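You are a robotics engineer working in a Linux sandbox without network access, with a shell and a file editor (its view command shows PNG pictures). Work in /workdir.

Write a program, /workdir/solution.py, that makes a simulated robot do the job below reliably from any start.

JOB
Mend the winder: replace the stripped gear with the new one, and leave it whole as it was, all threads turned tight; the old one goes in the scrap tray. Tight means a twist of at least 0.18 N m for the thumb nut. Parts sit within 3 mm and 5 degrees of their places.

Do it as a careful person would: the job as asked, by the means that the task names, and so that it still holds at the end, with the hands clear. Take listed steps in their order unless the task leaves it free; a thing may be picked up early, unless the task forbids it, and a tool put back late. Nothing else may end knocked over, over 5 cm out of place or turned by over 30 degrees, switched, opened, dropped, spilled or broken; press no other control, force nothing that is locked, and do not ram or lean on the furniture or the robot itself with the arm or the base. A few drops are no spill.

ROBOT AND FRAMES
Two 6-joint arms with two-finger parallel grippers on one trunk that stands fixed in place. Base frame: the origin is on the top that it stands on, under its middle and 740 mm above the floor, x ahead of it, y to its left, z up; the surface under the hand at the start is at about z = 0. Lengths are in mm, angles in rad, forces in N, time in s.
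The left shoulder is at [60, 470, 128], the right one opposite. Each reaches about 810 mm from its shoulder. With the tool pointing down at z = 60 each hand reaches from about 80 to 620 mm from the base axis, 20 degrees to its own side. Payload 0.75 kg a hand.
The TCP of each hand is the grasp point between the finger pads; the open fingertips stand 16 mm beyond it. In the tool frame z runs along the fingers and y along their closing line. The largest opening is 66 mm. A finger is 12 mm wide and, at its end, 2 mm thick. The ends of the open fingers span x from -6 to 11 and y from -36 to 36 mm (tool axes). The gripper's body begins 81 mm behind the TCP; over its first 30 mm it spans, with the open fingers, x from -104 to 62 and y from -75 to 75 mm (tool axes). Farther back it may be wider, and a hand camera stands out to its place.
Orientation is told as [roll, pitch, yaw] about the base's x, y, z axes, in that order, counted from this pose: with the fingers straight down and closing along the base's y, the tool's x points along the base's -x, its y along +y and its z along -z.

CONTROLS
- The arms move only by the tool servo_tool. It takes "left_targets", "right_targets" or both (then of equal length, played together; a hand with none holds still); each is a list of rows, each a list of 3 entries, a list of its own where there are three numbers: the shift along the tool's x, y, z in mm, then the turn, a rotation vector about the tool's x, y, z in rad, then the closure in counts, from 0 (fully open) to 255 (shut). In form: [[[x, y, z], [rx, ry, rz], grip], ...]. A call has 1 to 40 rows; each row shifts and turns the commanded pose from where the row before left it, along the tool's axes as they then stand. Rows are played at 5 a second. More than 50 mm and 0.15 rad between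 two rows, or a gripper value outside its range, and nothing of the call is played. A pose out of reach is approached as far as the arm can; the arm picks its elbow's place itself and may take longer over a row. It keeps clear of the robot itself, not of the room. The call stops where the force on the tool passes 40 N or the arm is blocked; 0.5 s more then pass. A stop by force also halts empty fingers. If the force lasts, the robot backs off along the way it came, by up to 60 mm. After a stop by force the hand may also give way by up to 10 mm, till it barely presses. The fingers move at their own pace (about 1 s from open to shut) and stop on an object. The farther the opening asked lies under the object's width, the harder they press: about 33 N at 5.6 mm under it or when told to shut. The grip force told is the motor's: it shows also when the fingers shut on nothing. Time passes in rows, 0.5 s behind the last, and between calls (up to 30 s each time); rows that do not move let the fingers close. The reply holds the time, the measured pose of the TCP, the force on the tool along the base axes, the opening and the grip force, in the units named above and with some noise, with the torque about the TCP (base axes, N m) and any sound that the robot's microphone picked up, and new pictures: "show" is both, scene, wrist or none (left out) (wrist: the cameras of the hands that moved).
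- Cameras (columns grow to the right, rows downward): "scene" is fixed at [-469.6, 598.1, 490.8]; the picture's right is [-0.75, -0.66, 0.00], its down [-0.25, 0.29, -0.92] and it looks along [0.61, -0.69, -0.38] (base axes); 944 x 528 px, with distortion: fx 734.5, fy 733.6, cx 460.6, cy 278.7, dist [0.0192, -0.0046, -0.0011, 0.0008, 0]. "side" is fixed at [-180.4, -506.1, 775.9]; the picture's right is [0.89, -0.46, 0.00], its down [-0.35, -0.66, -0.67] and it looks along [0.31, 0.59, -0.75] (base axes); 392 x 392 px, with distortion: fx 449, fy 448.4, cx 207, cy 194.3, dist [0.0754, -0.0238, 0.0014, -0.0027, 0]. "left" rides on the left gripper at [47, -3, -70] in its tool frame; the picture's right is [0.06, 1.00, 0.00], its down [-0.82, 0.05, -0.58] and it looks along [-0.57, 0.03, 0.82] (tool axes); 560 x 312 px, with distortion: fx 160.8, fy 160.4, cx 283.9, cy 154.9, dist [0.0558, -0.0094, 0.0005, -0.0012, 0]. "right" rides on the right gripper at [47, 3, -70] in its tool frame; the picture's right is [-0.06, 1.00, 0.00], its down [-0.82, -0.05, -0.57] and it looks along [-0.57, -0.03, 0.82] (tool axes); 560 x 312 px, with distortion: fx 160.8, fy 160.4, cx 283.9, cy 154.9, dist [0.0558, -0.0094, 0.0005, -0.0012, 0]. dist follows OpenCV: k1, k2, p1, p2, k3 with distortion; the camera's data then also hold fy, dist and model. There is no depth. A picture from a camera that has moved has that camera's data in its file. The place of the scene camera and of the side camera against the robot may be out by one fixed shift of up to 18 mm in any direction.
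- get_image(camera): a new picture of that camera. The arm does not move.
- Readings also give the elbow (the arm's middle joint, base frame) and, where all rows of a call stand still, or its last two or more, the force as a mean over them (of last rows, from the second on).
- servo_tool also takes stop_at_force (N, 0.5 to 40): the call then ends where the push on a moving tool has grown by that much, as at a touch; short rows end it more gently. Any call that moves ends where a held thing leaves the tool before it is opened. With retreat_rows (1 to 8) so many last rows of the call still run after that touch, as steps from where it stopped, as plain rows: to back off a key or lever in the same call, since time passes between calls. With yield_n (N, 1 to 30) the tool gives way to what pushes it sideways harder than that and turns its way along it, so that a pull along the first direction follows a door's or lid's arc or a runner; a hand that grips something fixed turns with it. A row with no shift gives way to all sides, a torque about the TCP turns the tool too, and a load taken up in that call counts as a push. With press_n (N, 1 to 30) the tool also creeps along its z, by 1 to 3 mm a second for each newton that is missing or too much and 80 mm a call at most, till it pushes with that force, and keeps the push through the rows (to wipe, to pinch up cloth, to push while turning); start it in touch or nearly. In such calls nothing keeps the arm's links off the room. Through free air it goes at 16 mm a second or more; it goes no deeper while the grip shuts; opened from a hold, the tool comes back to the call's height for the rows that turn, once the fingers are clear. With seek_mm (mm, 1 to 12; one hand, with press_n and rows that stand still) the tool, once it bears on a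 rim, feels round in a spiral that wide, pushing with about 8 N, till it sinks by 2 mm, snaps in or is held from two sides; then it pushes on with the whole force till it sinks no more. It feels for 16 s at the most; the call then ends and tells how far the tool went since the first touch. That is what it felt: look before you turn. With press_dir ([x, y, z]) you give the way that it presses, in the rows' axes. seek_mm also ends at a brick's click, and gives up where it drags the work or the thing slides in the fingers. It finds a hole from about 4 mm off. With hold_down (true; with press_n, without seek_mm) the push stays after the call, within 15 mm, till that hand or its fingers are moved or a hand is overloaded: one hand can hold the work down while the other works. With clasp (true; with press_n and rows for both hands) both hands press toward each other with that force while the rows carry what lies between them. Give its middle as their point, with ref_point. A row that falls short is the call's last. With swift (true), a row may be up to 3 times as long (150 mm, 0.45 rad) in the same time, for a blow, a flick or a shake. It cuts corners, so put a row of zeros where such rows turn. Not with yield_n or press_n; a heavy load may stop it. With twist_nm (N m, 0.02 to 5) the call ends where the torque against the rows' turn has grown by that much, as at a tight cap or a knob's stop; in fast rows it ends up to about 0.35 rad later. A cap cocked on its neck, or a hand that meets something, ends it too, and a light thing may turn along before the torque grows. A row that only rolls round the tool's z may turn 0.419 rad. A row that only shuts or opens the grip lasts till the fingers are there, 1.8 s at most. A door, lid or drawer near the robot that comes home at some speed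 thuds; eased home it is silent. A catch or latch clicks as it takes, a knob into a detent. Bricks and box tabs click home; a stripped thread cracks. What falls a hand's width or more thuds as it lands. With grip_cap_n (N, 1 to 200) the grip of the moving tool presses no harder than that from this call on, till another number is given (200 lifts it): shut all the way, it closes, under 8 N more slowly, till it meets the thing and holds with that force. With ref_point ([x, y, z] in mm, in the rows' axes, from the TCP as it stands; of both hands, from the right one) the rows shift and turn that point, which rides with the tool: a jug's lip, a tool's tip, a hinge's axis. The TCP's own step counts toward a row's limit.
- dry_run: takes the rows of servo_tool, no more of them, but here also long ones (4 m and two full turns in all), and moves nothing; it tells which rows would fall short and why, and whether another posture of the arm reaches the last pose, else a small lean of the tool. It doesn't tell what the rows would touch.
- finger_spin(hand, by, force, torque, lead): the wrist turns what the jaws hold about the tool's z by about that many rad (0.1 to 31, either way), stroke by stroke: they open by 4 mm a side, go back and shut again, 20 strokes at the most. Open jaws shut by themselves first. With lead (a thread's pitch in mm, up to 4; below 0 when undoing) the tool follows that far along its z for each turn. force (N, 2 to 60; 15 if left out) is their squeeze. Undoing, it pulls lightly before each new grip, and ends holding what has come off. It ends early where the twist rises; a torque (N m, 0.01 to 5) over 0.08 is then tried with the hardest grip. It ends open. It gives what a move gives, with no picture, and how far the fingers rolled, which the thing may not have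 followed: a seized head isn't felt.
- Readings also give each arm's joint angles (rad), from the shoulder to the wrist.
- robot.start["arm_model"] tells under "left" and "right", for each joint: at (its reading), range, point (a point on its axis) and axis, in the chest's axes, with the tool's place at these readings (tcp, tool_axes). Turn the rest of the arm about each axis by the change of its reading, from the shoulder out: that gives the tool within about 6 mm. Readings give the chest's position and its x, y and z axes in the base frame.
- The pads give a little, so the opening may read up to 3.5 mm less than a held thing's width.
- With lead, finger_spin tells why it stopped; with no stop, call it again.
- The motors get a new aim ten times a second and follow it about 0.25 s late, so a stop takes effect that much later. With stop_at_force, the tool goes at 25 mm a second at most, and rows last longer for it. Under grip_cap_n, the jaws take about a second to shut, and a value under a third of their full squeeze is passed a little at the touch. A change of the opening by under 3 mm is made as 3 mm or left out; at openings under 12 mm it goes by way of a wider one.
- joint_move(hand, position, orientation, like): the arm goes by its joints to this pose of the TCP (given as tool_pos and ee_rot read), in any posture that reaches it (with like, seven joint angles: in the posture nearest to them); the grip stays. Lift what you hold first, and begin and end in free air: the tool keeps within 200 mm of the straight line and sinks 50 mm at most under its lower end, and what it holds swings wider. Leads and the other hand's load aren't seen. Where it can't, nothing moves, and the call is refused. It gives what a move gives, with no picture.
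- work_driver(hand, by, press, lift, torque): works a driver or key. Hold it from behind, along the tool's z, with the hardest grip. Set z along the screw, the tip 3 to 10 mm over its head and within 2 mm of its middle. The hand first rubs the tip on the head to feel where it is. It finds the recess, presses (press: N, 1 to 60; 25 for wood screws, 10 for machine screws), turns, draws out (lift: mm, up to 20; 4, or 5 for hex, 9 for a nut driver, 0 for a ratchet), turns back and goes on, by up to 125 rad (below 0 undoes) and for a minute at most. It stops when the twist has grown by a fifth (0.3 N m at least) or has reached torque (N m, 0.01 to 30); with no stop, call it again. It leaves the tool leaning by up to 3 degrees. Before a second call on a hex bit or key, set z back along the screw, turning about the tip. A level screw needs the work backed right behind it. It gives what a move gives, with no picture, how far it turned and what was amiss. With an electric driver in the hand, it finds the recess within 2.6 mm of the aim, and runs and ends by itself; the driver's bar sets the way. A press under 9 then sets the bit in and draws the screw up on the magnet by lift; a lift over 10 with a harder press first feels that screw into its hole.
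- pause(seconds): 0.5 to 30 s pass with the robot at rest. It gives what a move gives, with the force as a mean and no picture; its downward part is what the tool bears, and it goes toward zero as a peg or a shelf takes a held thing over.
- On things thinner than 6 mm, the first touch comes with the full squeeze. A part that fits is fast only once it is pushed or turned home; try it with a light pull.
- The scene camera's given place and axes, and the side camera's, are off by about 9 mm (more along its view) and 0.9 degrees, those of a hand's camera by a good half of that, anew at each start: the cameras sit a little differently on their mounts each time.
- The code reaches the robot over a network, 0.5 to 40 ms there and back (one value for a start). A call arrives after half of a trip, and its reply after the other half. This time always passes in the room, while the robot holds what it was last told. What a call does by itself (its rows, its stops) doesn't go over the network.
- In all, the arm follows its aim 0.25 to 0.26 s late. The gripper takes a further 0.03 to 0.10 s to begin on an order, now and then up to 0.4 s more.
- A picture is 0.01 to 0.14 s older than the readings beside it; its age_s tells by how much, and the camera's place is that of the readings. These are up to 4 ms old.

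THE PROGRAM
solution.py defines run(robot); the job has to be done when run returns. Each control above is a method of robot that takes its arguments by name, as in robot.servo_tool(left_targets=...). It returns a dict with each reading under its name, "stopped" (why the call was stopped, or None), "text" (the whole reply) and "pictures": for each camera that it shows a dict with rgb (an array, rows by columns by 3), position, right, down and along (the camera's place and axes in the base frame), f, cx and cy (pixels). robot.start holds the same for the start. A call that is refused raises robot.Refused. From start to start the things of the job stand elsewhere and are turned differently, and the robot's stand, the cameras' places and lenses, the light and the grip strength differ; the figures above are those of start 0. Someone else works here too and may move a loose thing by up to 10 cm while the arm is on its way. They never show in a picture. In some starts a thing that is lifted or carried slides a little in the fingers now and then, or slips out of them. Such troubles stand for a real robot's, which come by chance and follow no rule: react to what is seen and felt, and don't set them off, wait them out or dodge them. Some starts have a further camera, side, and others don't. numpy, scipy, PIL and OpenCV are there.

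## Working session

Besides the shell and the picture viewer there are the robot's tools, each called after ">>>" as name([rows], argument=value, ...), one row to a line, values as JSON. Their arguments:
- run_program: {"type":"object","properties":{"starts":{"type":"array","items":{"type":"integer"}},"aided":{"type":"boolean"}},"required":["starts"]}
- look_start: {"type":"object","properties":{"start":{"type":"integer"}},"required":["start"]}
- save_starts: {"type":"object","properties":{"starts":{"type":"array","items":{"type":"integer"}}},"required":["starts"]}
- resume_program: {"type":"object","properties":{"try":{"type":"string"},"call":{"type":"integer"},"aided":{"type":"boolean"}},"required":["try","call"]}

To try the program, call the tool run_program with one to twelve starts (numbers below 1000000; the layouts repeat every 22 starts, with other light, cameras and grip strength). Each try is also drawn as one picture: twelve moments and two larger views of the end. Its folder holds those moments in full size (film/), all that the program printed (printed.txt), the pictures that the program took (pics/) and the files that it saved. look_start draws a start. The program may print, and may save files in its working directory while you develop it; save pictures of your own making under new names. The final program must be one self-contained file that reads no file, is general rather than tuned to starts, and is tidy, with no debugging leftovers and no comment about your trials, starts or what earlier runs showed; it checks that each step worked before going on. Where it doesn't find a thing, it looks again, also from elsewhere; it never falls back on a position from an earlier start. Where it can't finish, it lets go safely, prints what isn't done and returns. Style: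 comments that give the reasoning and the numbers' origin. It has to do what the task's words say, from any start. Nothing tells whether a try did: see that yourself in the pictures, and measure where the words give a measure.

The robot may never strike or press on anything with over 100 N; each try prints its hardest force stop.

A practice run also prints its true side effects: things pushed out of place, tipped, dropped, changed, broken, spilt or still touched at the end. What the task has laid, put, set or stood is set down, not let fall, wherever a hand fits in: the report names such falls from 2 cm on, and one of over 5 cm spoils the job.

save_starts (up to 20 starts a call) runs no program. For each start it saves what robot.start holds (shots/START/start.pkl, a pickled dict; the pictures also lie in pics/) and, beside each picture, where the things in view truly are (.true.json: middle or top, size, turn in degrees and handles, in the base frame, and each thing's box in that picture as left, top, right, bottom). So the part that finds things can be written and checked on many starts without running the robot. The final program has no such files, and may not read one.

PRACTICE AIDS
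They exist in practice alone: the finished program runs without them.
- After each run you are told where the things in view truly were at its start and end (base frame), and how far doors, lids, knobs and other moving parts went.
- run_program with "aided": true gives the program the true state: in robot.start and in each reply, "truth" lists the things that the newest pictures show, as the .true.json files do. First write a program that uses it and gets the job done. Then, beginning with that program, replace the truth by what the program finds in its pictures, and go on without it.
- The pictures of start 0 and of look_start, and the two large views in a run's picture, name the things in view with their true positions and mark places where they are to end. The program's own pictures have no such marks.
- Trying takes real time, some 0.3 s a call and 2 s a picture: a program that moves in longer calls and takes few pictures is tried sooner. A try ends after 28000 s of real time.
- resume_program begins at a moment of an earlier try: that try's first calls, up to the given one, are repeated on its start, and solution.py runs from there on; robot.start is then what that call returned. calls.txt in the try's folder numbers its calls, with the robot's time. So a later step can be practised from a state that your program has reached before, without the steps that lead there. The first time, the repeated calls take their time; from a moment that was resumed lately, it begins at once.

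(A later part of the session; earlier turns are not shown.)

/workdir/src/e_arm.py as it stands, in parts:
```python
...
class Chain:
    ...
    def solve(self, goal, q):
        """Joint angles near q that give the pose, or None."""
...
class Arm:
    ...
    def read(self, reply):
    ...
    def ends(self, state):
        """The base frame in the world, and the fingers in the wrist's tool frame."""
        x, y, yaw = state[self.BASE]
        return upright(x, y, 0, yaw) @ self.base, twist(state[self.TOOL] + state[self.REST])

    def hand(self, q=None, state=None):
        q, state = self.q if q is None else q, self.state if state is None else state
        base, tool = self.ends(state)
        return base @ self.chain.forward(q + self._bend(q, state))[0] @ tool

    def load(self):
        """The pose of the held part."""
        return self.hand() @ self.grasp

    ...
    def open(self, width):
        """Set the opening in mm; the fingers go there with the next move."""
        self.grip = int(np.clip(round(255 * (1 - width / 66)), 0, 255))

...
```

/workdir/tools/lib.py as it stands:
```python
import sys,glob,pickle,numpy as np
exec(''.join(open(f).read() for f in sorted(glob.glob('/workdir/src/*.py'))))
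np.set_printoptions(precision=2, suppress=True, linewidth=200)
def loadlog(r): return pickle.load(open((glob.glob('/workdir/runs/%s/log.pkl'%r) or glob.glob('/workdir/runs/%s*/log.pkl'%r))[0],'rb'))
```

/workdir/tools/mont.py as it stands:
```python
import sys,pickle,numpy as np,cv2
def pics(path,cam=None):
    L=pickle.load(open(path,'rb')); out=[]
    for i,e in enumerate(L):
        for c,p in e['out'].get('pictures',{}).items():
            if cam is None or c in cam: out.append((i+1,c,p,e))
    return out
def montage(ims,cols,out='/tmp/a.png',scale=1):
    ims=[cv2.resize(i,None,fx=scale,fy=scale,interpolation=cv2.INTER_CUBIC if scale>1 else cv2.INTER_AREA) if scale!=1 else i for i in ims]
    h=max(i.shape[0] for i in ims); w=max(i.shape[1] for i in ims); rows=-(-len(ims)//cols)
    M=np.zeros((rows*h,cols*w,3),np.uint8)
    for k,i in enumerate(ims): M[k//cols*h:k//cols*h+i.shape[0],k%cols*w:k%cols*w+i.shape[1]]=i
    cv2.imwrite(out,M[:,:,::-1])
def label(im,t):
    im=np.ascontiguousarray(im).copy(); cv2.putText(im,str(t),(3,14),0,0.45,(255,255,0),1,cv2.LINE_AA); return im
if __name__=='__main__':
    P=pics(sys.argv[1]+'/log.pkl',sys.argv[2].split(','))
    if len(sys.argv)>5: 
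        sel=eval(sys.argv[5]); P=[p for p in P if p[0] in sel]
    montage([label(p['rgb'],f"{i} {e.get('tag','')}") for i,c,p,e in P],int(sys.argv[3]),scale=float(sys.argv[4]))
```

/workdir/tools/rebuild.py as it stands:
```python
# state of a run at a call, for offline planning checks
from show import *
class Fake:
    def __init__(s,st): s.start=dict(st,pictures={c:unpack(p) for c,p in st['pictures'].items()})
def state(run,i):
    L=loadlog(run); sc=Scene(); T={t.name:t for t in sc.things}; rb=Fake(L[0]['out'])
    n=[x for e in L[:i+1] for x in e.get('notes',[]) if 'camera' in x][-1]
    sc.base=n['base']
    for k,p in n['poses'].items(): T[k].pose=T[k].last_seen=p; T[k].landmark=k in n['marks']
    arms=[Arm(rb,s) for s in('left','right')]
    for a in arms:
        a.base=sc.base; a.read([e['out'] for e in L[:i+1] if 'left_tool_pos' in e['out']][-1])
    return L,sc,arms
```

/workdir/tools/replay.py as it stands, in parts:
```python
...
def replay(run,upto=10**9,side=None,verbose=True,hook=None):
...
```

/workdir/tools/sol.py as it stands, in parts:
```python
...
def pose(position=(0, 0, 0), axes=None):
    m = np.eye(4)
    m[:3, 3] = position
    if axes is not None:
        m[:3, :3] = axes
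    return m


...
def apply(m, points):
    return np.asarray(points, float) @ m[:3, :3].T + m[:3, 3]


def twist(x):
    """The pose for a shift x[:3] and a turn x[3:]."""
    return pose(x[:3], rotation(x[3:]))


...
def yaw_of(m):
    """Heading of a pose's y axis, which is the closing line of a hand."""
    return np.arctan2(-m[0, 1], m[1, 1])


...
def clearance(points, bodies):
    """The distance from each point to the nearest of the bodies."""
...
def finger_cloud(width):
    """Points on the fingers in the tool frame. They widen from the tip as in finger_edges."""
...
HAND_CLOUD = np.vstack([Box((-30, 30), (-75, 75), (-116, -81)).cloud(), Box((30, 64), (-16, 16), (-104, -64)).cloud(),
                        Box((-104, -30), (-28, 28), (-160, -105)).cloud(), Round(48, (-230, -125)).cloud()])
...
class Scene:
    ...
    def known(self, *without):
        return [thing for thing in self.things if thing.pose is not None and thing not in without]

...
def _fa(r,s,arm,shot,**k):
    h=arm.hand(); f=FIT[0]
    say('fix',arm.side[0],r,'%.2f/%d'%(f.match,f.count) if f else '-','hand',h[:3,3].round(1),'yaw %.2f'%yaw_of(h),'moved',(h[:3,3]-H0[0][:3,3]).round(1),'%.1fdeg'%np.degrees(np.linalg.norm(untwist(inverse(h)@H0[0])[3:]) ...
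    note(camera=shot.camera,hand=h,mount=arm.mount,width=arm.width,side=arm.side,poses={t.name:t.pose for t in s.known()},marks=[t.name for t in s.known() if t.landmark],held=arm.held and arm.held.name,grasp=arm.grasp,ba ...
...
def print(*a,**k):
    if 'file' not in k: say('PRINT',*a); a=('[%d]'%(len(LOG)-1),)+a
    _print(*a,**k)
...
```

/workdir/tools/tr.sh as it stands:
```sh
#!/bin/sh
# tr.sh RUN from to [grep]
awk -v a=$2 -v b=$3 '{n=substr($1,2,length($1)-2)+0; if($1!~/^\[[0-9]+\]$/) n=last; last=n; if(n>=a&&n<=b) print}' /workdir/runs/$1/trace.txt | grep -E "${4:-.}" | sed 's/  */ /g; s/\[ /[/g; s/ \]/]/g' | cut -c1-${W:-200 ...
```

```bash
cd /workdir/tools; cat > t1.py <<'E'
from lib import *
L=loadlog('029_start70')
for i in range(174,190):
    e=L[i]; o=e['out']; a=e['args']
    rows=a.get('left_targets')
    print(i,e['name'],len(rows) if rows else '',np.sum([r[0] for r in rows],0).round(1) if rows else '',np.degrees(np.sum([r[1] for r in rows],0)).round(2) if rows else '',o['left_tool_pos'],np.degrees(o['left_ee_rot']).round(2),o['left_joint angles'],o['left_ft_force'])
E
python3 t1.py; cd ..; grep -h "settle" runs/02[89]_*/trace.txt | awk '{print int($3*2)/2}' | sort -n | uniq -c; grep -B3 -A3 -E "settle ([2-9]|1\.[6-9])" runs/02[589]_*/trace.txt | grep -E "settle ([2-9]|1\.[6-9])" | cut -c1-200
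```

```text
174 servo_tool 5 [  1.6   0.2 -22.3] [0.37 0.51 0.51] [93.5, 214.4, 63.7] [ 3.61 -0.8  52.43] [1.415, -0.126, 0.0, 2.299, 0.038, 1.023, 2.309] [0.0, -2.5, -8.6]
175 servo_tool 12 [ -87.1 -114.6  -77.6] [-0.8   0.31  1.19] [237.6, 208.0, 139.9] [ 3.72  0.69 51.11] [0.956, -0.056, 0.0, 1.937, 0.031, 1.319, 1.838] [-5.4, 6.2, -3.1]
176 servo_tool 8 [-0.8  0.6 41.2] [-0.59  0.19 -1.13] [238.4, 206.8, 104.0] [ 3.78  0.92 52.02] [0.953, -0.009, 0.0, 2.011, 0.038, 1.199, 1.845] [1.2, -1.6, 5.1]
177 servo_tool 2 [ 1.2  0.5 -9.6] [2.59 0.65 0.52] [237.0, 207.6, 103.7] [ 2.81  1.2  52.08] [0.956, -0.023, 0.0, 2.028, 0.037, 1.178, 1.848] [9.0, -11.2, -0.5]
178 servo_tool 2 [ 0.2 -1.6  2.3] [-0.56 -0.43  0.07] [237.1, 207.5, 103.7] [ 2.58  0.97 51.91] [0.958, -0.024, 0.0, 2.03, 0.033, 1.176, 1.848] [0.0, 0.6, -2.9]
179 servo_tool 2 [-0.1  1.3 -0. ] [-0.19 -0.27 -0.3 ] [236.4, 208.2, 103.8] [ 2.92  0.8  51.91] [0.96, -0.024, 0.0, 2.028, 0.031, 1.182, 1.852] [-1.5, 3.6, -5.6]
180 servo_tool 2 [-0.4 -2.6 -0.1] [ 0.53  0.3  -0.04] [237.4, 208.5, 104.0] [ 2.92  0.92 51.91] [0.956, -0.024, 0.0, 2.028, 0.031, 1.182, 1.848] [-4.9, 5.9, -3.1]
181 servo_tool 2 [ 1.8  0.3 -0.2] [-0.08  0.29  0.3 ] [236.7, 206.3, 104.3] [ 2.58  1.43 51.8 ] [0.956, -0.024, 0.0, 2.028, 0.04, 1.175, 1.845] [-2.6, 2.4, -0.2]
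182 servo_tool 10 [ 0.3  1.1 12.3] [-2.22 -0.51  0.16] [236.3, 205.6, 96.6] [ 3.72  1.03 51.68] [0.96, 0.0, 0.0, 2.026, 0.038, 1.171, 1.845] [-5.1, 7.2, 2.1]
183 servo_tool 1 [ 0.  -0.   2.5] [0. 0. 0.] [236.5, 205.3, 96.4] [ 3.61  0.97 51.68] [0.96, 0.002, 0.0, 2.026, 0.038, 1.169, 1.845] [-1.9, 2.3, 7.3]
184 servo_tool 1 [ 0.  -0.   2.5] [0. 0. 0.] [237.0, 204.5, 94.9] [ 3.61  0.97 51.68] [0.96, 0.005, 0.0, 2.026, 0.038, 1.164, 1.845] [0.2, 0.3, 8.0]
185 servo_tool 1 [ 0.  -0.   2.5] [0. 0. 0.] [237.2, 204.1, 94.6] [ 3.5   0.97 51.68] [0.96, 0.007, 0.0, 2.026, 0.038, 1.161, 1.847] [1.9, -1.3, 18.2]
186 servo_tool 3 [0 0 0] [0. 0. 0.] [236.9, 209.6, 62.9] [ 2.52  1.2  51.91] [0.953, 0.037, 0.0, 2.11, 0.04, 1.031, 1.838] [-0.6, 1.4, -0.4]
187 joint_move    [236.9, 209.6, 62.9] [ 2.52  1.2  51.91] [0.953, 0.037, 0.0, 2.11, 0.038, 1.031, 1.838] [0.1, 0.2, 6.1]
188 servo_tool 1 [0.  0.  2.5] [0. 0. 0.] [236.9, 209.7, 62.9] [ 2.52  1.2  51.91] [0.953, 0.037, 0.0, 2.11, 0.038, 1.031, 1.838] [1.0, -0.2, 12.7]
    177 0
    706 0.5
     76 1
     11 1.5
      2 2
      1 2.5
      1 3.5
runs/025_start13/trace.txt:[175] settle 1.6 hand [  1.7  -2.7 103.7] yaw -0.78 w 27.2 F [ 1.9 -8.8 -0.8] Tz 0.04 load [ 0.6 -1.6 56.9]
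runs/025_start44/trace.txt:[141] settle 1.7 hand [  0.6   2.4 100. ] yaw 1.63 w 20.7 F [1.2 6.1 0. ] Tz 0.00 load [ 1.1  0.3 71.6]
runs/025_start45/trace.txt:[289] settle 1.9 hand [  3.5 -44.8 144.6] yaw -0.00 w 30.7 F [ 6.4 -9.9  1.6] Tz -0.02 load [  1.4 -45.4  74.1]
runs/025_start47/trace.txt:[215] settle 1.8 hand [ 1.3  0.8 90.9] yaw 1.63 w 25.6 F [ 2.6 -5.7 -4.4] Tz -0.02 load [ 1.2 -0.1 71.8]
runs/025_start47/trace.txt:[308] settle 3.2 hand [  1.7 -47.1 144.7] yaw -0.00 w 30.8 F [ 3.5 -9.5  1.8] Tz 0.00 load [  0.6 -47.4  74.6]
runs/028_start44/trace.txt:[220] settle 1.6 hand [ 0.5 -1.2 84.1] yaw 1.27 w 40.9 F [ 1.4 -8.3  0.6] Tz 0.02
runs/028_start44/trace.txt:[229] settle 1.6 hand [ 1.  -0.7 80.5] yaw 1.27 w 40.7 F [ 1.9 -5.8  0.2] Tz 0.03
runs/028_start44/trace.txt:[265] settle 1.6 hand [110.3  90.6  24.6] yaw -1.32 w 40.7 F [-2.6  4.1  5.1] Tz -0.14
runs/028_start44/trace.txt:[296] settle 1.6 hand [-117.2 -123.1   68.9] yaw -0.26 w 51.8 F [-1.   4.7  0.9] Tz -0.01
runs/028_start56/trace.txt:[263] settle 1.9 hand [  9.2 175.6  22.8] yaw -0.25 w 40.7 F [ 3.2 -1.9 -1.7] Tz -0.01
runs/028_start62/trace.txt:[301] settle 1.7 hand [  2.  -44.7 144.5] yaw -0.00 w 30.8 F [-0.9  2.5 -1.6] Tz 0.00 load [  0.  -44.6  74.7]
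runs/029_start65/trace.txt:[308] settle 2.2 hand [  0.5 -45.3 145. ] yaw -0.01 w 30.6 F [  4.4 -11.3   3.3] Tz 0.04 load [ -1.1 -45.6  74.6]
runs/029_start66/trace.txt:[300] settle 1.8 hand [  3.4 -43.2 142.6] yaw 0.26 w 30.7 F [-0.2 -3.3  1.4] Tz 0.02 load [  1.1 -43.9  73.2]
runs/029_start67/trace.txt:[72] settle 1.7 hand [-0.3 -0.3 83. ] yaw 2.46 w 40.6 F [ 4.7 -9.7 -2.5] Tz -0.01
runs/029_start67/trace.txt:[194] settle 2.4 hand [  6.7 176.3  18.3] yaw 0.11 w 40.3 F [-0.1 -0.7 -9.3] Tz 0.01
runs/029_start70/trace.txt:[157] settle 2.5 hand [  1.1  -0.9 101.6] yaw 1.25 w 20.5 F [ 2.4 -3.3  0.2] Tz 0.04 load [ 1.  -2.2 72.6]
runs/029_start70/trace.txt:[181] settle 3.6 hand [  0.9  -0.9 105. ] yaw 0.78 w 27.3 F [-2.6  2.4 -0.2] Tz -0.02 load [-0.2 -2.9 57.7]
runs/029_start71/trace.txt:[245] settle 1.8 hand [ 0.8 -0.9 84.5] yaw 1.58 w 41.0 F [ 1.  -0.1  2.2] Tz 0.00Traceback (most recent call last):
  File "/workdir/tools/t1.py", line 6, in <module>
    print(i,e['name'],len(rows) if rows else '',np.sum([r[0] for r in rows],0).round(1) if rows else '',np.degrees(np.sum([r[1] for r in rows],0)).round(2) if rows else '',o['left_tool_pos'],np.degrees(o['left_ee_rot']).round(2),o['left_joint angles'],o['left_ft_force'])
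                                                                                                                                                                            ~^^^^^^^^^^^^^^^^^
KeyError: 'left_tool_pos'
```

```bash
cd /workdir; grep -E "=====|PRINT" runs/029_start71/trace.txt; W=200 tools/tr.sh 029_start71 105 145 | grep -v "fix l"| cut -c1-200; echo ...; W=200 tools/tr.sh 029_start71 310 345 | grep -v "fix l"| cut -c1-200
```

```text
[0] ===== finding the winder and the parts t=0
[11] ===== bringing the new gear within reach t=35
[25] ===== taking the yarn cone off t=63
[40] ===== taking the crank off t=96
[54] ===== taking the thumb nut off t=122
[101] ===== taking the cover off t=223
[107] PRINT While taking the cover off: the cover slipped out of the fingers.
[124] ===== putting the stripped gear in the tray t=269
[139] ===== fitting the new gear t=296
[178] ===== fitting the cover t=344
[211] ===== screwing the thumb nut tight t=382
[284] ===== fitting the crank t=521
[310] ===== fitting the yarn cone t=554
[318] PRINT While fitting the yarn cone: there is no room to put the yarn cone there.
[361] ===== taking the hands away t=653
[362] PRINT The winder is mended.
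[105] settle 0.6 hand [1.2 1.7 62.2] yaw 0.79 w 43.7 F [3.1 -5.5 -0.6] Tz 0.01
[106] fingers 0 gf 32.9 hand [1. 1.7 62.2] yaw 0.79 w 27.2 F [1.6 -3. -0.4] Tz -0.01
[107] > stopped in row 10 (left hand): the held thing left the tool; the commanded pose is now the measured one
[107] PRINT While taking the cover off: the cover slipped out of the fingers.
[108] sync hand [1.4 1.3 119.6] yaw 0.78 w 0.0 F [0.3 -0.3 4.4] Tz 0.00
[109] fingers 14.0 gf 0.1 hand [1.7 1.3 118.7] yaw 0.78 w 14.1 F [-1.2 2.3 2.8] Tz 0.02
[110] move 1 miss [-0.1 -1. 1.1] hand [1.6 0.3 174.8] yaw 0.78 w 14.1 F [1. 0.8 -8.2] Tz -0.06
[111] move 1 miss [1.9 -0.2 1.9] hand [-12. -0.6 171.9] yaw 0.02 w 14.1 F [5.6 -11.3 0.9] Tz 0.08
[111] find cover [('0.94', [3.0, -0.0, 16.0], 0), ('0.92', [3.0, -0.0, 20.0], 0), ('0.90', [3.0, 0.0, 24.0], 0), ('0.87', [3.0, 3.0, 28.0], 0)]
[111] track cover True 0.93/225 0.94/225 0.84/229 0.83/228 [0.7 -0.2 16.4] yaw -0.2 tilt 0.2 | TRUE [0. 15. 37.] yaw 0 tilt 0 z [16.0, 59.0]
[112] move 1 miss [0.8 -0.2 1.5] hand [2.8 1.3 119.4] yaw 0.79 w 43.0 F [0.7 -1.8 6.7] Tz -0.05
[112] track cover True 0.92/159 [0.5 -0.3 16.1] yaw -0.2 tilt 0.3 | TRUE [0. 15. 37.] yaw 0 tilt 0 z [16.0, 59.0]
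[113] move 1 miss [0.8 -0.6 0.8] hand [2.8 0.2 81.4] yaw 0.79 w 43.0 F [1.4 -3. 5.6] Tz 0.01
[113] track cover True 0.91/146 [0.8 -0.3 16.2] yaw -0.2 tilt 0.6 | TRUE [0. 15. 37.] yaw 0 tilt 0 z [16.0, 59.0]
[113] settle 1.0 hand [2.9 0.2 81.6] yaw 0.78 w 43.0 F [1.4 -3. 5.6] Tz 0.01
[114] move 1 miss [0.2 -0.3 -0.] hand [2. 0.6 62.7] yaw 0.78 w 43.0 F [1.6 -1.3 6.] Tz 0.00
[114] track cover True 0.84/135 [0.8 -0.2 16.6] yaw -0.3 tilt 0.6 | TRUE [0. 15. 37.] yaw 0 tilt 0 z [16.0, 59.0]
[114] settle 0.4 hand [2.1 0.7 62.9] yaw 0.78 w 43.0 F [1.6 -1.3 6.] Tz 0.00
[115] fingers 0 gf 32.8 hand [1.9 1.1 62.2] yaw 0.78 w 27.2 F [0.8 -0.1 7.] Tz 0.01
[116] move 1 miss [1. 0.3 -0.1] hand [2.5 1.8 137.6] yaw 0.78 w 27.2 F [-1. 1.1 -9.9] Tz 0.00 load [1.2 0.2 91.9]
[116] grasp cover 0.79 in hand [2.3 0.1 45.2] lean [-0.2 -0.1] w 27.2 load [1. 0.3 92.2] yaw -0.4 tilt 0.2 | TRUE [1. 15. 113.] yaw 0 tilt 0 z [91.0, 135.0]
[116] spot cover [-146.4 73.3 0.] yaw -0.0 tilt 0.0
[117] move 2 miss [1.1 -0.5 0.1] hand [-143.7 74.4 63.4] yaw 0.79 w 27.2 F [1.2 -2. 6.5] Tz 0.00 load [-145.1 72.9 18.1]
[117] grasp cover 0.79 in hand [2.3 -0. 45.4] lean [-0.2 0.] w 27.2 load [-145.8 73.2 17.4] yaw 0.1 tilt 0.2 | TRUE [-145. 88. 38.] yaw 0 tilt 0 z [17.0, 60.0]
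[118] move 1 miss [0.6 -1. -0.3] hand [-144.3 73.8 50.1] yaw 0.79 w 27.2 F [-0.5 -2.3 5.6] Tz 0.02 load [-145.8 72.2 4.7]
[121] touch 20.0 hand [-144.4 73.7 45.3] yaw 0.79 w 27.2 F [0.1 -0.9 18.1] Tz 0.08 load [-145.9 72.1 -0.1]
[122] relax hand [-144.4 73.6 45.3] yaw 0.79 w 27.2 F [0.5 1.1 -1.5] Tz 0.05 load [-145.8 72. -0.1]
[123] fingers 42.6 gf 0.1 hand [-143.6 73.7 45.6] yaw 0.79 w 43.2 F [0.9 0.6 -2.8] Tz 0.03
[124] move 1 miss [0.1 -0.6 -0.6] hand [-143.7 73.1 99.9] yaw 0.79 w 43.2 F [0.4 -1.5 -10.5] Tz -0.05
[124] track cover True 0.95/196 [-145.7 72.4 0.4] yaw 0.3 tilt 0.0 | TRUE [-145. 87. 21.] yaw 0 tilt 0 z [0.0, 43.0]
[124] ===== putting the stripped gear in the tray t=269
[125] move 1 miss [-0. -0. 0.6] hand [1. 1.7 102.1] yaw 1.05 w 38.2 F [-6.5 12.3 -2.1] Tz -0.02
[125] track stripped gear True 0.82/143 [-0.1 0. 17.8] yaw 0.1 tilt 0.3 | TRUE [0. 0. 29.] yaw 0 tilt 0 z [18.0, 40.0]
[126] move 1 miss [0.6 0.5 0.6] hand [1.6 2.6 64.9] yaw 1.05 w 38.2 F [1.3 -2.4 5.3] Tz 0.02
[126] track stripped gear True 0.79/127 [-0. 0.2 17.7] yaw 0.0 tilt 0.6 | TRUE [0. 0. 29.] yaw 0 tilt 0 z [18.0, 40.0]
[126] settle 0.7 hand [1.6 2.4 65.1] yaw 1.05 w 38.2 F [1.3 -2.4 5.3] Tz 0.02
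[127] move 1 miss [0.7 0.2 -0.2] hand [1.8 1.9 45.9] yaw 1.05 w 38.2 F [3.3 -2.1 5.7] Tz -0.01
[127] track stripped gear True 0.85/111 [0. 0.2 17.4] yaw 0.0 tilt 0.5 | TRUE [0. 0. 29.] yaw 0 tilt 0 z [18.0, 40.0]
[128] settle 0.7 hand [1.5 1.9 45.6] yaw 1.05 w 38.2 F [-0.5 2.1 -3.] Tz 0.07
[129] fingers 0 gf 33.2 hand [1.3 1.8 45.7] yaw 1.05 w 20.0 F [0. 1.9 -0.8] Tz 0.08
[130] move 1 miss [0. 0.8 -0.6] hand [1.1 2.7 111.7] yaw 1.05 w 20.0 F [-0.7 -0.8 -9.1] Tz -0.03 load [0.1 0.9 83.4]
[130] grasp stripped gear 0.82 in hand [2.1 -0. 28.4] lean [0.1 0.2] w 20.0 load [0.2 1. 83.5] yaw -0.5 tilt 0.3 | TRUE [0. 1. 95.] yaw -1 tilt 1 z [84.0, 106.0]
[131] move 3 miss [-1.3 0.8 -0.7] hand [-4. 294.3 102.1] yaw 0.09 w 20.0 F [-2.2 -0.5 7.2] Tz 0.01 load [-6.2 293.4 73.7]
[131] grasp stripped gear 0.81 in hand [2.2 -0. 28.2] lean [0. 0.2] w 20.0 load [-7.1 293. 73.8] yaw -55.2 tilt 1.6 | TRUE [-7. 293. 85.] yaw -55 tilt 2 z [73.0, 97.0]
[131] track scrap tray True 0.93/70 [-4.5 291.8 -0.7] yaw 0.2 tilt 0.5 | TRUE [-5. 290. 11.] yaw 0 tilt 0 z [0.0, 22.0]
[132] move 1 miss [0.5 -0.4 -0.6] hand [-2.1 291.6 48.9] yaw 0.11 w 20.0 F [2. 1.3 7.4] Tz 0.04 load [-4.2 291.3 20.7]
[132] grasp stripped gear 0.80 in hand [2.1 -0. 28.3] lean [0. 0.3] w 20.0 load [-4. 291.5 20.5] yaw -54.1 tilt 0.3 | TRUE [-4. 291. 31.] yaw -54 tilt 1 z [20.0, 43.0]
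[133] move 1 miss [-0.2 -0.8 -1.2] hand [-2.9 291.2 35.4] yaw 0.12 w 20.0 F [0.8 1.9 7.8] Tz 0.06 load [-4.9 291. 7.1]
[135] touch 20.0 hand [-2.9 291.2 32.2] yaw 0.12 w 20.0 F [-1.8 -0.6 14.3] Tz 0.04 load [-4.9 291. 3.9]
[136] relax hand [-2.8 291.2 32.2] yaw 0.12 w 20.0 F [-6.8 4.4 0.2] Tz -0.12 load [-4.8 291. 3.9]
[137] fingers 38 gf 0.1 hand [-2.9 290.1 32.3] yaw 0.12 w 38.1 F [-4.4 0.2 -2.9] Tz -0.06
[138] move 1 miss [-0.5 -1.3 -0.] hand [-3.7 288.7 87.3] yaw 0.12 w 38.1 F [1.1 -3.3 -9.9] Tz -0.05
[138] track stripped gear True 0.86/169 [-4.8 291. 3.6] yaw -54.2 tilt 0.5 | TRUE [-5. 290. 15.] yaw -54 tilt 0 z [4.0, 26.0]
[139] track scrap tray True 0.91/120 [-4.5 291.9 -0.6] yaw 0.0 tilt 0.4 | TRUE [-5. 290. 11.] yaw 0 tilt 0 z [0.0, 22.0]
[139] ===== fitting the new gear t=296
[140] move 3 miss [0.8 0.1 2.2] hand [-119.5 -144.7 85.7] yaw 0.15 w 38.1 F [0.6 -4.7 5.6] Tz 0.06
[140] track new gear True 0.96/169 [-122.6 -145.3 -0.3] yaw -36.4 tilt 0.2 | TRUE [-122. -145. 11.] yaw -18 tilt 0 z [0.0, 22.0]
[141] move 1 miss [-0.1 -0.9 1.8] hand [-120.6 -146.1 48.] yaw 0.15 w 38.1 F [0.5 -3.9 5.2] Tz -0.02
[141] track new gear True 0.90/154 [-122.7 -145.3 -0.] yaw -36.4 tilt 0.2 | TRUE [-122. -145. 11.] yaw -18 tilt 0 z [0.0, 22.0]
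[141] settle 0.8 hand [-120.6 -146.1 47.9] yaw 0.15 w 38.1 F [0.5 -3.9 5.2] Tz -0.02
[142] move 1 miss [-0.8 -0.3 1.] hand [-121.4 -145.2 29.5] yaw 0.15 w 38.1 F [-0.1 -3.7 5.4] Tz 0.01
[142] track new gear True 0.89/141 [-122.4 -145.2 -1.] yaw -36.4 tilt 0.3 | TRUE [-122. -145. 11.] yaw -18 tilt 0 z [0.0, 22.0]
[143] settle 0.9 hand [-119.7 -144.8 27.8] yaw 0.15 w 38.1 F [-0.3 6.1 3.8] Tz 0.00
[144] fingers 0 gf 33.1 hand [-119.7 -144.8 27.6] yaw 0.15 w 19.8 F [-1.1 7.9 4.5] Tz 0.01
[145] move 1 miss [0.1 -0.6 -0.3] hand [-119.6 -145.4 43.3] yaw 0.15 w 19.8 F [-1.4 1.4 -8.1] Tz 0.06 load [-122.3 -145.6 14.7]
[145] grasp new gear 0.89 in hand [3.1 0. 28.3] lean [-0.2 0.] w 19.8 load [-122.5 -145.5 15.2] yaw -36.3 tilt 0.3 | TRUE [-122. -145. 27.] yaw -18 tilt 0 z [16.0, 37.0]
...
[310] move 1 miss [0.3 -0.7 0.3] hand [-0.6 61.4 139.8] yaw 1.29 w 39.5 F [0.9 -1.2 -9.1] Tz 0.00
[310] track crank True 0.88/155 [-0.8 60.1 64.3] yaw 0.3 tilt 0.5 | TRUE [0. 81. 88.] yaw 1 tilt 0 z [64.0, 111.0]
[310] ===== fitting the yarn cone t=554
[311] move 1 miss [0. -0. 0.] hand [-111.9 -66. 124.5] yaw -0.26 w 51.5 F [-1.8 15.9 -3.3] Tz 0.06
[311] find yarn cone [('0.77', [-157.0, -75.0, 29.0], 101), ('0.70', [-86.0, -110.0, 29.0], 101), ('0.70', [-84.0, -108.0, 29.0], 101), ('0.64', [-132.0, -83.0, 0.0], 0)]
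[311] track yarn cone True 0.32/184 0.81/184 0.45/156 0.43/155 0.47/179 0.56/177 [-160.1 -75.2 30.] yaw -22.7 tilt 100.9 | TRUE [-123. -91. 22.] yaw -44 tilt 101 z [-21.0, 65.0]
[312] move 2 miss [0.4 0.9 -4.8] hand [-77.5 -110.2 70.8] yaw -0.41 w 51.5 F [-7.3 16.6 -1.4] Tz 0.00
[312] track yarn cone True 0.88/170 [-159.9 -75. 29.] yaw -22.6 tilt 101.5 | TRUE [-123. -91. 22.] yaw -44 tilt 101 z [-21.0, 65.0]
[313] move 1 miss [0.2 -0.4 -2.2] hand [-94.3 -103.9 39.6] yaw -0.42 w 51.5 F [8.1 -25.2 -2.2] Tz -0.11
[313] track yarn cone True 0.84/167 [-159.6 -75.1 29.6] yaw -22.5 tilt 101.9 | TRUE [-123. -91. 22.] yaw -44 tilt 101 z [-21.0, 65.0]
[314] settle 0.5 hand [-94. -104.4 41.7] yaw -0.41 w 51.5 F [-4.7 8. -4.5] Tz 0.07
[315] move 1 miss [-0.3 -0.3 -1.9] hand [-102.9 -100.2 24.5] yaw -0.41 w 51.5 F [7.9 -22.7 -2.9] Tz -0.13
[315] track yarn cone True 0.75/162 [-159.6 -75.3 30.1] yaw -22.5 tilt 102.3 | TRUE [-123. -91. 22.] yaw -44 tilt 101 z [-21.0, 65.0]
[316] settle 0.8 hand [-102.7 -100.7 27.3] yaw -0.42 w 51.5 F [-4. 12.4 -3.7] Tz 0.09
[317] fingers 0 gf 32.7 hand [-102.4 -101.2 28.8] yaw -0.41 w 31.0 F [2.7 -7.3 -1.3] Tz -0.16
[318] move 1 miss [0.4 -1.4 1.3] hand [-102. -102.7 46.2] yaw -0.42 w 31.0 F [3.5 -10.2 -5.1] Tz -0.11 load [-159.4 -77.2 47.6]
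[318] grasp yarn cone 0.74 in hand [54.3 0.1 31.6] lean [-54.2 0.] w 31.0 load [-159.7 -77.3 47.4] yaw -22.8 tilt 102.5 | TRUE [-123. -94. 39.] yaw -45 tilt 101 z [-4.0, 82.0]
[318] PRINT While fitting the yarn cone: there is no room to put the yarn cone there.
[319] sync hand [-102.5 -102.3 43.8] yaw -0.42 w 31.0 F [-0.2 -0.6 4.] Tz -0.01 load [-159.9 -76.8 45.3]
[320] move 1 miss [-0.5 -0.8 1.3] hand [-103. -103. 55.2] yaw -0.42 w 31.0 F [-0.3 -0.2 -8.2] Tz 0.06 load [-160.4 -77.4 56.5]
[320] grasp yarn cone 0.77 in hand [54.4 0.1 31.6] lean [-54.2 0.] w 31.0 load [-160.1 -77.2 56.6] yaw -22.9 tilt 102.6 | TRUE [-123. -93. 48.] yaw -45 tilt 101 z [5.0, 91.0]
[320] spot cover [-146.2 63.3 0.] yaw -0.0 tilt 0.0
[320] spot yarn cone [81.7 177.7 1.4] yaw -94.8 tilt 6.2
[321] move 4 miss [-2.6 0.5 -1.6] hand [79. 183.8 80.5] yaw -1.57 w 31.0 F [1.3 0.2 6.4] Tz -0.28 load [79. 178.3 17.8]
[321] grasp yarn cone 0.70 in hand [53.9 0.2 32.7] lean [-53.9 -0.1] w 31.0 load [79. 177.7 17.7] yaw -94.9 tilt 5.4 | TRUE [79. 173. 58.] yaw -26 tilt 4 z [14.0, 101.0]
[322] move 1 miss [0.4 0.9 -0.3] hand [82. 184.3 68.9] yaw -1.57 w 31.0 F [-9.2 3.4 3.7] Tz -0.29 load [82.3 178.5 6.1]
[325] touch 20.0 hand [83.9 183. 64.8] yaw -1.57 w 31.0 F [-10.7 2.1 11.6] Tz 0.06 load [84.5 177. 2.1]
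[326] relax hand [84.1 182.9 64.7] yaw -1.57 w 31.0 F [-4.3 0.7 -1.6] Tz 0.05 load [84.7 176.9 2.]
[327] fingers 51.5 gf 0.1 hand [84.3 182.9 64.8] yaw -1.57 w 51.0 F [-3.8 0.5 -3.2] Tz 0.14
[328] move 1 miss [0.8 0.7 -0.] hand [84.9 233.2 88.7] yaw -1.57 w 51.0 F [-0.7 -2.3 -9.9] Tz 0.28
[329] move 1 miss [-0.4 0.3 1.1] hand [70.1 177. 171.1] yaw 0.02 w 51.0 F [-10.8 6.4 -5.6] Tz -0.08
[329] track yarn cone True 0.75/188 [84.9 176.2 0.2] yaw -94.7 tilt 0.1 | TRUE [85. 176. 41.] yaw -26 tilt 0 z [0.0, 81.0]
[330] move 1 miss [-0.7 1. 1.] hand [84.5 174.9 126.2] yaw -1.38 w 51.0 F [-0.8 -0.5 4.4] Tz 0.08
[330] track yarn cone True 0.85/184 [84.4 176.6 0.9] yaw -94.7 tilt 0.2 | TRUE [85. 176. 41.] yaw -26 tilt 0 z [0.0, 81.0]
[331] move 1 miss [-0.8 0.4 0.] hand [84. 174.8 89.] yaw -1.39 w 51.0 F [2.6 0.4 6.] Tz 0.10
[331] track yarn cone True 0.88/172 [84.5 176.6 -0.] yaw -94.7 tilt 0.3 | TRUE [85. 176. 41.] yaw -26 tilt 0 z [0.0, 81.0]
[331] settle 0.9 hand [83.7 174.9 89.] yaw -1.39 w 51.0 F [2.6 0.4 6.] Tz 0.10
[332] move 1 miss [-0.2 0. 0.7] hand [84.7 174.3 70.6] yaw -1.39 w 51.0 F [2.4 -0.9 6.8] Tz 0.03
[332] track yarn cone True 0.89/168 [84.5 176.8 0.] yaw -94.7 tilt 0.3 | TRUE [85. 176. 41.] yaw -26 tilt 0 z [0.0, 81.0]
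[332] settle 0.5 hand [84.7 174.4 70.5] yaw -1.39 w 51.0 F [2.4 -0.9 6.8] Tz 0.03
[333] fingers 0 gf 32.6 hand [84.5 174.5 70.2] yaw -1.39 w 30.7 F [0. -0.1 6.9] Tz 0.01
[334] move 1 miss [-0.2 -0.4 2.3] hand [84.2 174.1 88.5] yaw -1.38 w 30.7 F [0.2 -1. -9.6] Tz -0.05 load [84. 176.1 18.3]
[334] grasp yarn cone 0.89 in hand [2.3 0.2 70.3] lean [-0.3 -0.1] w 30.7 load [84.2 176.1 18.4] yaw -94.5 tilt 0.2 | TRUE [84. 176. 59.] yaw -26 tilt 0 z [18.0, 100.0]
[335] move 3 miss [-0.2 0.5 4.1] hand [1.7 -44. 162.4] yaw 0.27 w 30.7 F [6.2 -14.3 0.2] Tz -0.05 load [0.1 -45.1 92.1]
[335] grasp yarn cone 0.85 in hand [2.3 0.2 70.1] lean [-0.2 -0.2] w 30.7 load [0.1 -44.6 92.3] yaw -0.0 tilt 0.4 | TRUE [0. -45. 133.] yaw 69 tilt 0 z [92.0, 174.0]
[336] move 1 miss [-0.6 0.2 0.8] hand [1.4 -44.3 144.9] yaw 0.27 w 30.7 F [1. -2.6 5.5] Tz -0.04 load [-0.7 -45. 74.8]
[336] grasp yarn cone 0.84 in hand [2.2 0.3 70.2] lean [-0.2 -0.2] w 30.7 load [-0.6 -44.9 74.4] yaw 0.1 tilt 0.2 | TRUE [0. -45. 115.] yaw 69 tilt 0 z [74.0, 156.0]
[337] settle 0.5 hand [1.9 -44.5 144.2] yaw 0.26 w 30.7 F [3.3 -7.6 1.2] Tz 0.02 load [0.1 -45.3 74.]
[338] dip 7.0 hand [2.1 -44.9 138.8] yaw 0.27 w 30.7 F [1.8 -3.7 6.3] Tz -0.05 load [0.2 -45.1 68.6]
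[344] touch 18.6 hand [2.3 -45.2 129.] yaw 0.26 w 30.7 F [3.5 -7.5 17.9] Tz 0.02 load [0.5 -45.7 58.9]
[345] relax hand [2.2 -45. 129.1] yaw 0.26 w 30.7 F [0.7 -0.1 -3.1] Tz -0.03 load [0.2 -45.4 58.9]
```

```bash
cd /workdir; W=200 tools/tr.sh 029_start71 20 40 | grep -E "spot|track|touch"| cut -c1-200; python3 - <<'E'
import pickle
L=pickle.load(open('/workdir/runs/029_start71/log.pkl','rb'))
for i,e in enumerate(L[30:150],30):
    for t in e['out'].get('truth',[]):
        if t['name'] in('yarn cone',): print(i,t.get('centre'),t.get('tilt'),t.get('yaw'), e['out']['t'] if 't' in e['out'] else '')
E
cd tools; python3 show.py 029_start71 "[40,100,111,117,124,125,139,140]" 2 1.2 - raw
```

```text
[22] touch 20.0 hand [-120.4 -147.8 28.5] yaw -0.90 w 20.3 F [0.6 6.5 13.1] Tz 0.05 load [-122.2 -145.6 -0.5]
[25] track new gear True 0.95/169 [-122.5 -145.1 0.1] yaw -36.5 tilt 0.2 | TRUE [-122. -145. 11.] yaw -18 tilt 0 z [0.0, 22.0]
[31] spot cover [-146.2 63.3 0.] yaw -0.0 tilt 0.0
[31] spot yarn cone [-113.7 -66.1 0.] yaw -0.0 tilt 0.0
[37] touch 20.0 hand [-112.2 -65.9 69.4] yaw 0.00 w 30.7 F [0.2 -8.1 17.8] Tz 0.00 load [-113.8 -65.6 -0.7]
[40] track yarn cone True 0.84/184 [-114.1 -65.8 -0.5] yaw 0.0 tilt 0.2 | TRUE [-114. -66. 41.] yaw 0 tilt 0 z [0.0, 81.0]
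30 [235.0, 55.0, 99.0] 0 -90.0 77.8
31 [234.0, 56.0, 126.0] 1 -90.0 79.7
32 [120.0, 35.0, 59.0] 0 -90.0 87.6
33 [121.0, 35.0, 45.0] 1 -90.0 89.4
34 [121.0, 34.0, 44.0] 0 -90.0 90.1
35 [121.0, 34.0, 41.0] 0 -90.0 90.8
36 [121.0, 34.0, 41.0] 0 -90.0 91.5
37 [122.0, 34.0, 41.0] 0 -90.0 92.3
38 [121.0, 34.0, 41.0] 0 -90.0 93.0
39 [121.0, 34.0, 41.0] 0 -90.0 93.9
40 [121.0, 34.0, 41.0] 0 -90.0 95.8
41 [121.0, 34.0, 41.0] 0 -90.0 99.4
42 [121.0, 34.0, 41.0] 0 -90.0 101.2
43 [121.0, 34.0, 41.0] 0 -90.0 102.8
44 [121.0, 34.0, 41.0] 0 -90.0 103.8
45 [121.0, 34.0, 41.0] 0 -90.0 104.7
46 [121.0, 34.0, 41.0] 0 -90.0 106.6
47 [121.0, 34.0, 41.0] 0 -90.0 114.1
48 [121.0, 34.0, 41.0] 0 -90.0 115.9
49 [121.0, 34.0, 41.0] 0 -90.0 116.6
50 [121.0, 34.0, 41.0] 0 -90.0 117.3
51 [121.0, 34.0, 41.0] 0 -90.0 118.1
52 [121.0, 34.0, 41.0] 0 -90.0 118.8
53 [121.0, 34.0, 41.0] 0 -90.0 119.7
54 [121.0, 34.0, 41.0] 0 -90.0 121.6
55 [121.0, 34.0, 41.0] 0 -90.0 125.9
56 [121.0, 34.0, 41.0] 0 -90.0 127.7
57 [121.0, 34.0, 41.0] 0 -90.0 129.2
58 [121.0, 34.0, 41.0] 0 -90.0 131.8
59 [121.0, 34.0, 41.0] 0 -90.0 132.8
60 [121.0, 34.0, 41.0] 0 -90.0 133.8
61 [121.0, 34.0, 41.0] 0 -90.0 134.7
62 [121.0, 34.0, 41.0] 0 -90.0 139.1
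63 [121.0, 34.0, 41.0] 0 -90.0 140.0
64 [121.0, 34.0, 41.0] 0 -90.0 143.3
65 [121.0, 34.0, 41.0] 0 -90.0 144.3
66 [121.0, 34.0, 41.0] 0 -90.0 145.2
67 [121.0, 34.0, 41.0] 0 -90.0 149.5
68 [121.0, 34.0, 41.0] 0 -90.0 150.4
69 [121.0, 34.0, 41.0] 0 -90.0 153.8
70 [121.0, 34.0, 41.0] 0 -90.0 154.8
71 [121.0, 34.0, 41.0] 0 -90.0 159.3
72 [121.0, 34.0, 41.0] 0 -90.0 160.2
73 [121.0, 34.0, 41.0] 0 -90.0 163.6
74 [121.0, 34.0, 41.0] 0 -90.0 164.8
75 [121.0, 34.0, 41.0] 0 -90.0 169.1
76 [121.0, 34.0, 41.0] 0 -90.0 170.1
77 [121.0, 34.0, 41.0] 0 -90.0 173.4
78 [121.0, 34.0, 41.0] 0 -90.0 174.6
79 [121.0, 34.0, 41.0] 0 -90.0 178.9
80 [121.0, 34.0, 41.0] 0 -90.0 179.8
81 [121.0, 34.0, 41.0] 0 -90.0 183.1
82 [121.0, 34.0, 41.0] 0 -90.0 184.1
83 [121.0, 34.0, 41.0] 0 -90.0 185.0
84 [121.0, 34.0, 41.0] 0 -90.0 189.3
85 [121.0, 34.0, 41.0] 0 -90.0 191.0
86 [121.0, 34.0, 41.0] 0 -90.0 191.8
87 [121.0, 34.0, 41.0] 0 -90.0 192.7
88 [121.0, 34.0, 41.0] 0 -90.0 196.0
89 [121.0, 34.0, 41.0] 0 -90.0 197.0
90 [121.0, 34.0, 41.0] 0 -90.0 198.1
91 [121.0, 34.0, 41.0] 0 -90.0 202.4
92 [121.0, 34.0, 41.0] 0 -90.0 204.1
93 [121.0, 34.0, 41.0] 0 -90.0 205.7
94 [121.0, 34.0, 41.0] 0 -90.0 215.9
95 [121.0, 34.0, 41.0] 0 -90.0 217.7
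96 [121.0, 34.0, 41.0] 0 -90.0 218.4
97 [121.0, 34.0, 41.0] 0 -90.0 219.1
98 [121.0, 34.0, 41.0] 0 -90.0 219.8
99 [121.0, 34.0, 41.0] 0 -90.0 220.5
100 [121.0, 34.0, 41.0] 0 -90.0 221.4
101 [121.0, 34.0, 41.0] 0 -90.0 223.4
102 [121.0, 34.0, 41.0] 0 -90.0 226.8
103 [121.0, 34.0, 41.0] 0 -90.0 228.6
104 [121.0, 34.0, 41.0] 0 -90.0 230.2
105 [121.0, 34.0, 41.0] 0 -90.0 231.2
106 [121.0, 34.0, 41.0] 0 -90.0 232.1
107 [121.0, 34.0, 41.0] 0 -90.0 234.9
108 [121.0, 34.0, 41.0] 0 -90.0 235.7
109 [121.0, 34.0, 41.0] 0 -90.0 236.6
110 [121.0, 34.0, 41.0] 0 -90.0 238.9
111 [121.0, 34.0, 41.0] 0 -90.0 241.6
112 [121.0, 34.0, 41.0] 0 -90.0 245.4
113 [121.0, 34.0, 41.0] 0 -90.0 247.2
114 [121.0, 34.0, 41.0] 0 -90.0 248.8
115 [121.0, 34.0, 41.0] 0 -90.0 249.8
116 [121.0, 34.0, 41.0] 0 -90.0 252.9
117 [121.0, 34.0, 41.0] 0 -90.0 261.8
118 [121.0, 34.0, 41.0] 0 -90.0 263.6
119 [121.0, 34.0, 41.0] 0 -90.0 264.3
120 [121.0, 34.0, 41.0] 0 -90.0 265.0
121 [121.0, 34.0, 41.0] 0 -90.0 265.7
122 [121.0, 34.0, 41.0] 0 -90.0 266.4
123 [121.0, 34.0, 41.0] 0 -90.0 267.4
124 [121.0, 34.0, 41.0] 0 -90.0 269.3
125 [121.0, 34.0, 41.0] 0 -90.0 273.9
126 [121.0, 34.0, 41.0] 0 -90.0 275.7
127 [121.0, 34.0, 41.0] 0 -90.0 277.3
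128 [121.0, 34.0, 41.0] 0 -90.0 278.4
129 [121.0, 34.0, 41.0] 0 -90.0 279.5
130 [121.0, 34.0, 41.0] 0 -90.0 282.4
131 [121.0, 34.0, 41.0] 0 -90.0 287.2
132 [121.0, 34.0, 41.0] 0 -90.0 289.1
133 [121.0, 34.0, 41.0] 0 -90.0 290.9
134 [121.0, 34.0, 41.0] 0 -90.0 291.6
135 [121.0, 34.0, 41.0] 0 -90.0 292.4
136 [121.0, 34.0, 41.0] 0 -90.0 293.1
137 [121.0, 34.0, 41.0] 0 -90.0 294.0
138 [121.0, 34.0, 41.0] 0 -90.0 295.9
139 [121.0, 34.0, 41.0] 0 -90.0 
140 [112.0, 9.0, 22.0] 101 -134.0 303.8
141 [112.0, 9.0, 22.0] 101 -134.0 305.6
142 [112.0, 9.0, 22.0] 101 -134.0 307.2
143 [112.0, 9.0, 22.0] 101 -134.0 308.2
144 [112.0, 9.0, 22.0] 101 -134.0 309.3
145 [112.0, 9.0, 22.0] 101 -134.0 310.8
146 [112.0, 9.0, 22.0] 101 -134.0 316.1
147 [112.0, 9.0, 22.0] 101 -134.0 317.7
148 [112.0, 9.0, 22.0] 101 -134.0 318.7
149 [112.0, 9.0, 22.0] 101 -134.0 319.6
```

View /workdir/runs/029_start71/film.png

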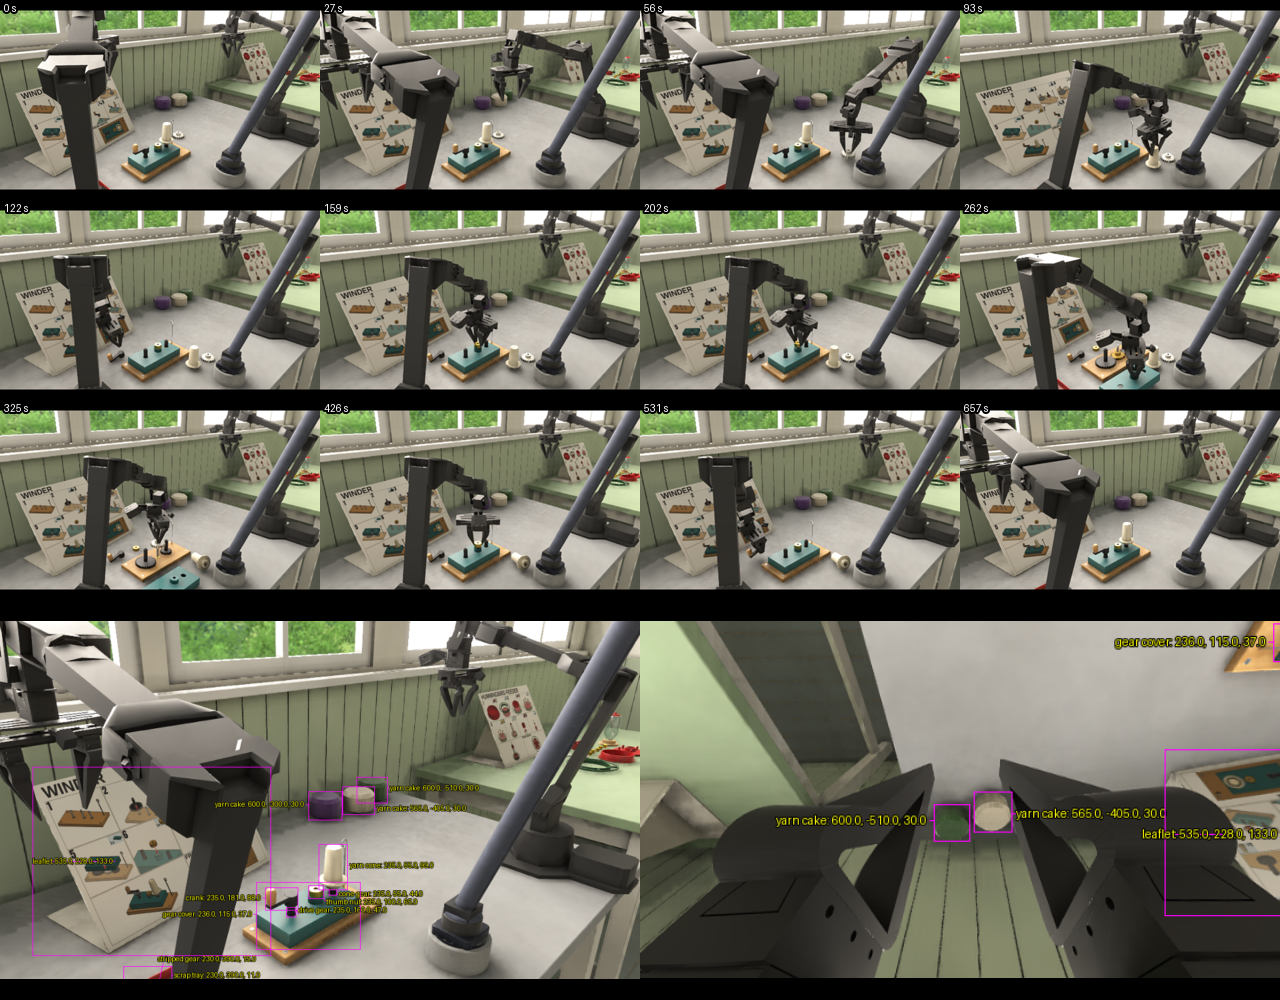

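```bash
cd /workdir/tools; cat > t1.py <<'E'
from replay import *
L,sc,arms,res=replay('029_start71',139,verbose=False)
a=arms['left']; a.read(L[138]['out']); a.held=None
print([ (t.name,t.pose[:3,3].round()) for t in sc.known()])
e=L[140]; rows=e['args']['left_targets']
# integrate commanded aims backwards from the end reading
aim=a.reading.copy()
base,tool=a.ends(a.state)
q=a.q
print('start',a.hand()[:3,3].round(1))
for r in rows:
    aim=aim@twist(np.r_[r[0],r[1]])
    q=a.chain.solve(aim,q); h=a.hand(q)
    pts=apply(h,finger_cloud(38)); body=apply(h,HAND_CLOUD)
    b=[(sc.cone.bulk,sc.cone.pose)]
    print(h[:3,3].round(1),'yaw %.2f'%yaw_of(h),'cone gap fingers %.1f body %.1f'%(clearance(pts,b).min(),clearance(body,b).min()))
print(e['out']['text'][:900])
E
python3 t1.py
```

```text
[('winder', array([0., 0., 0.])), ('scrap tray', array([ -4., 292.,  -1.])), ('leaflet', array([204., 109.,   1.])), ('stripped gear', array([ -5., 291.,   4.])), ('new gear', array([-123., -145.,    0.])), ('cover', array([-146.,   72.,    0.])), ('thumb nut', array([115.,   7.,  -1.])), ('crank', array([114.,  79.,   3.])), ('yarn cone', array([-114.,  -66.,   -1.]))]
start [ -3.9 288.6  87.4]
[ -5.  287.6  86. ] yaw 0.11 cone gap fingers 305.3 body 287.9
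[ -4.4 287.3  95.5] yaw 0.11 cone gap fingers 307.2 body 291.0
[ -4.5 287.4 111.7] yaw 0.11 cone gap fingers 311.2 body 296.9
[ -4.5 287.5 119.8] yaw 0.11 cone gap fingers 313.5 body 300.2
[ -8.2 271.3 114.9] yaw 0.12 cone gap fingers 296.3 body 283.3
[-16.5 241.9 114.9] yaw 0.12 cone gap fingers 267.4 body 256.1
[-24.8 212.6 114.8] yaw 0.12 cone gap fingers 238.9 body 229.7
[-33.2 183.4 114.8] yaw 0.12 cone gap fingers 211.1 body 204.3
[-41.5 154.3 114.8] yaw 0.12 cone gap fingers 184.0 body 180.4
[-49.9 125.3 114.9] yaw 0.13 cone gap fingers 156.8 body 158.7
[-58.7  97.5 115. ] yaw 0.13 cone gap fingers 130.3 body 140.2
[-66.9  68.6 115.2] yaw 0.13 cone gap fingers 103.3 body 126.2
[-75.2  39.8 115.4] yaw 0.13 cone gap fingers 76.5 body 118.2
[-83.3  11.  115.7] yaw 0.13 cone gap fingers 49.6 body 108.8
[-91.5 -17.7 116. ] yaw 0.14 cone gap fingers 25.8 body 101.3
[-99.7 -46.4 116.4] yaw 0.14 cone gap fingers 20.1 body 100.6
[-107.8  -75.1  116.8] yaw 0.14 cone gap fingers 20.3 body 101.6
[-116.  -103.6  117.3] yaw 0.14 cone gap fingers 21.1 body 105.5
[-124.1 -132.2  117.8] yaw 0.15 cone gap fingers 40.0 body 115.9
[-128.1 -146.4  118.1] yaw 0.15 cone gap fingers 53.0 body 117.5
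[-126.6 -144.2  104.6] yaw 0.14 cone gap fingers 44.4 body 104.7
[-127.5 -144.2   86.6] yaw 0.14 cone gap fingers 35.8 body 86.6
[-127.3 -144.1   77.6] yaw 0.14 cone gap fingers 31.8 body 77.7
[-127.3 -144.1   77.6] yaw 0.14 cone gap fingers 31.8 body 77.7
t: 303.8
left_tool_pos: [122.8, -40.8, 83.5]
left_ee_rot: [0.028, -0.054, 0.162]
left_ft_force: [0.6, -4.7, 5.6]
left_ft_torque: [0.42, 0.0, 0.06]
left_gripper_width: 38.1
left_grasp_force: 0.0
left_joint angles: [1.468, 0.63, 0.0, 1.115, -0.052, 1.426, 1.637]
left_elbow: [83.2, 246.0, 334.9]
right_tool_pos: [311.7, -461.0, 321.2]
right_ee_rot: [0.028, 0.002, 0.028]
right_ft_force: [0.1, 0.1, 0.1]
right_ft_torque: [-0.01, 0.01, 0.0]
right_gripper_width: 38.2
right_grasp_force: 0.2
right_joint angles: [0.014, -0.309, 0.0, 1.578, 0.028, 1.874, -0.005]
right_elbow: [26.1, -470.0, 432.1]
left joints allow a turn about the tool's z of: [4.538, -1.396]
chest position: [-0.0, 0.1, 128.1]
chest axes: [[1.0, 0.0, 0.0], [0.0, 1.0, 0.0], [0.0, 0.0, 1.0]]
```

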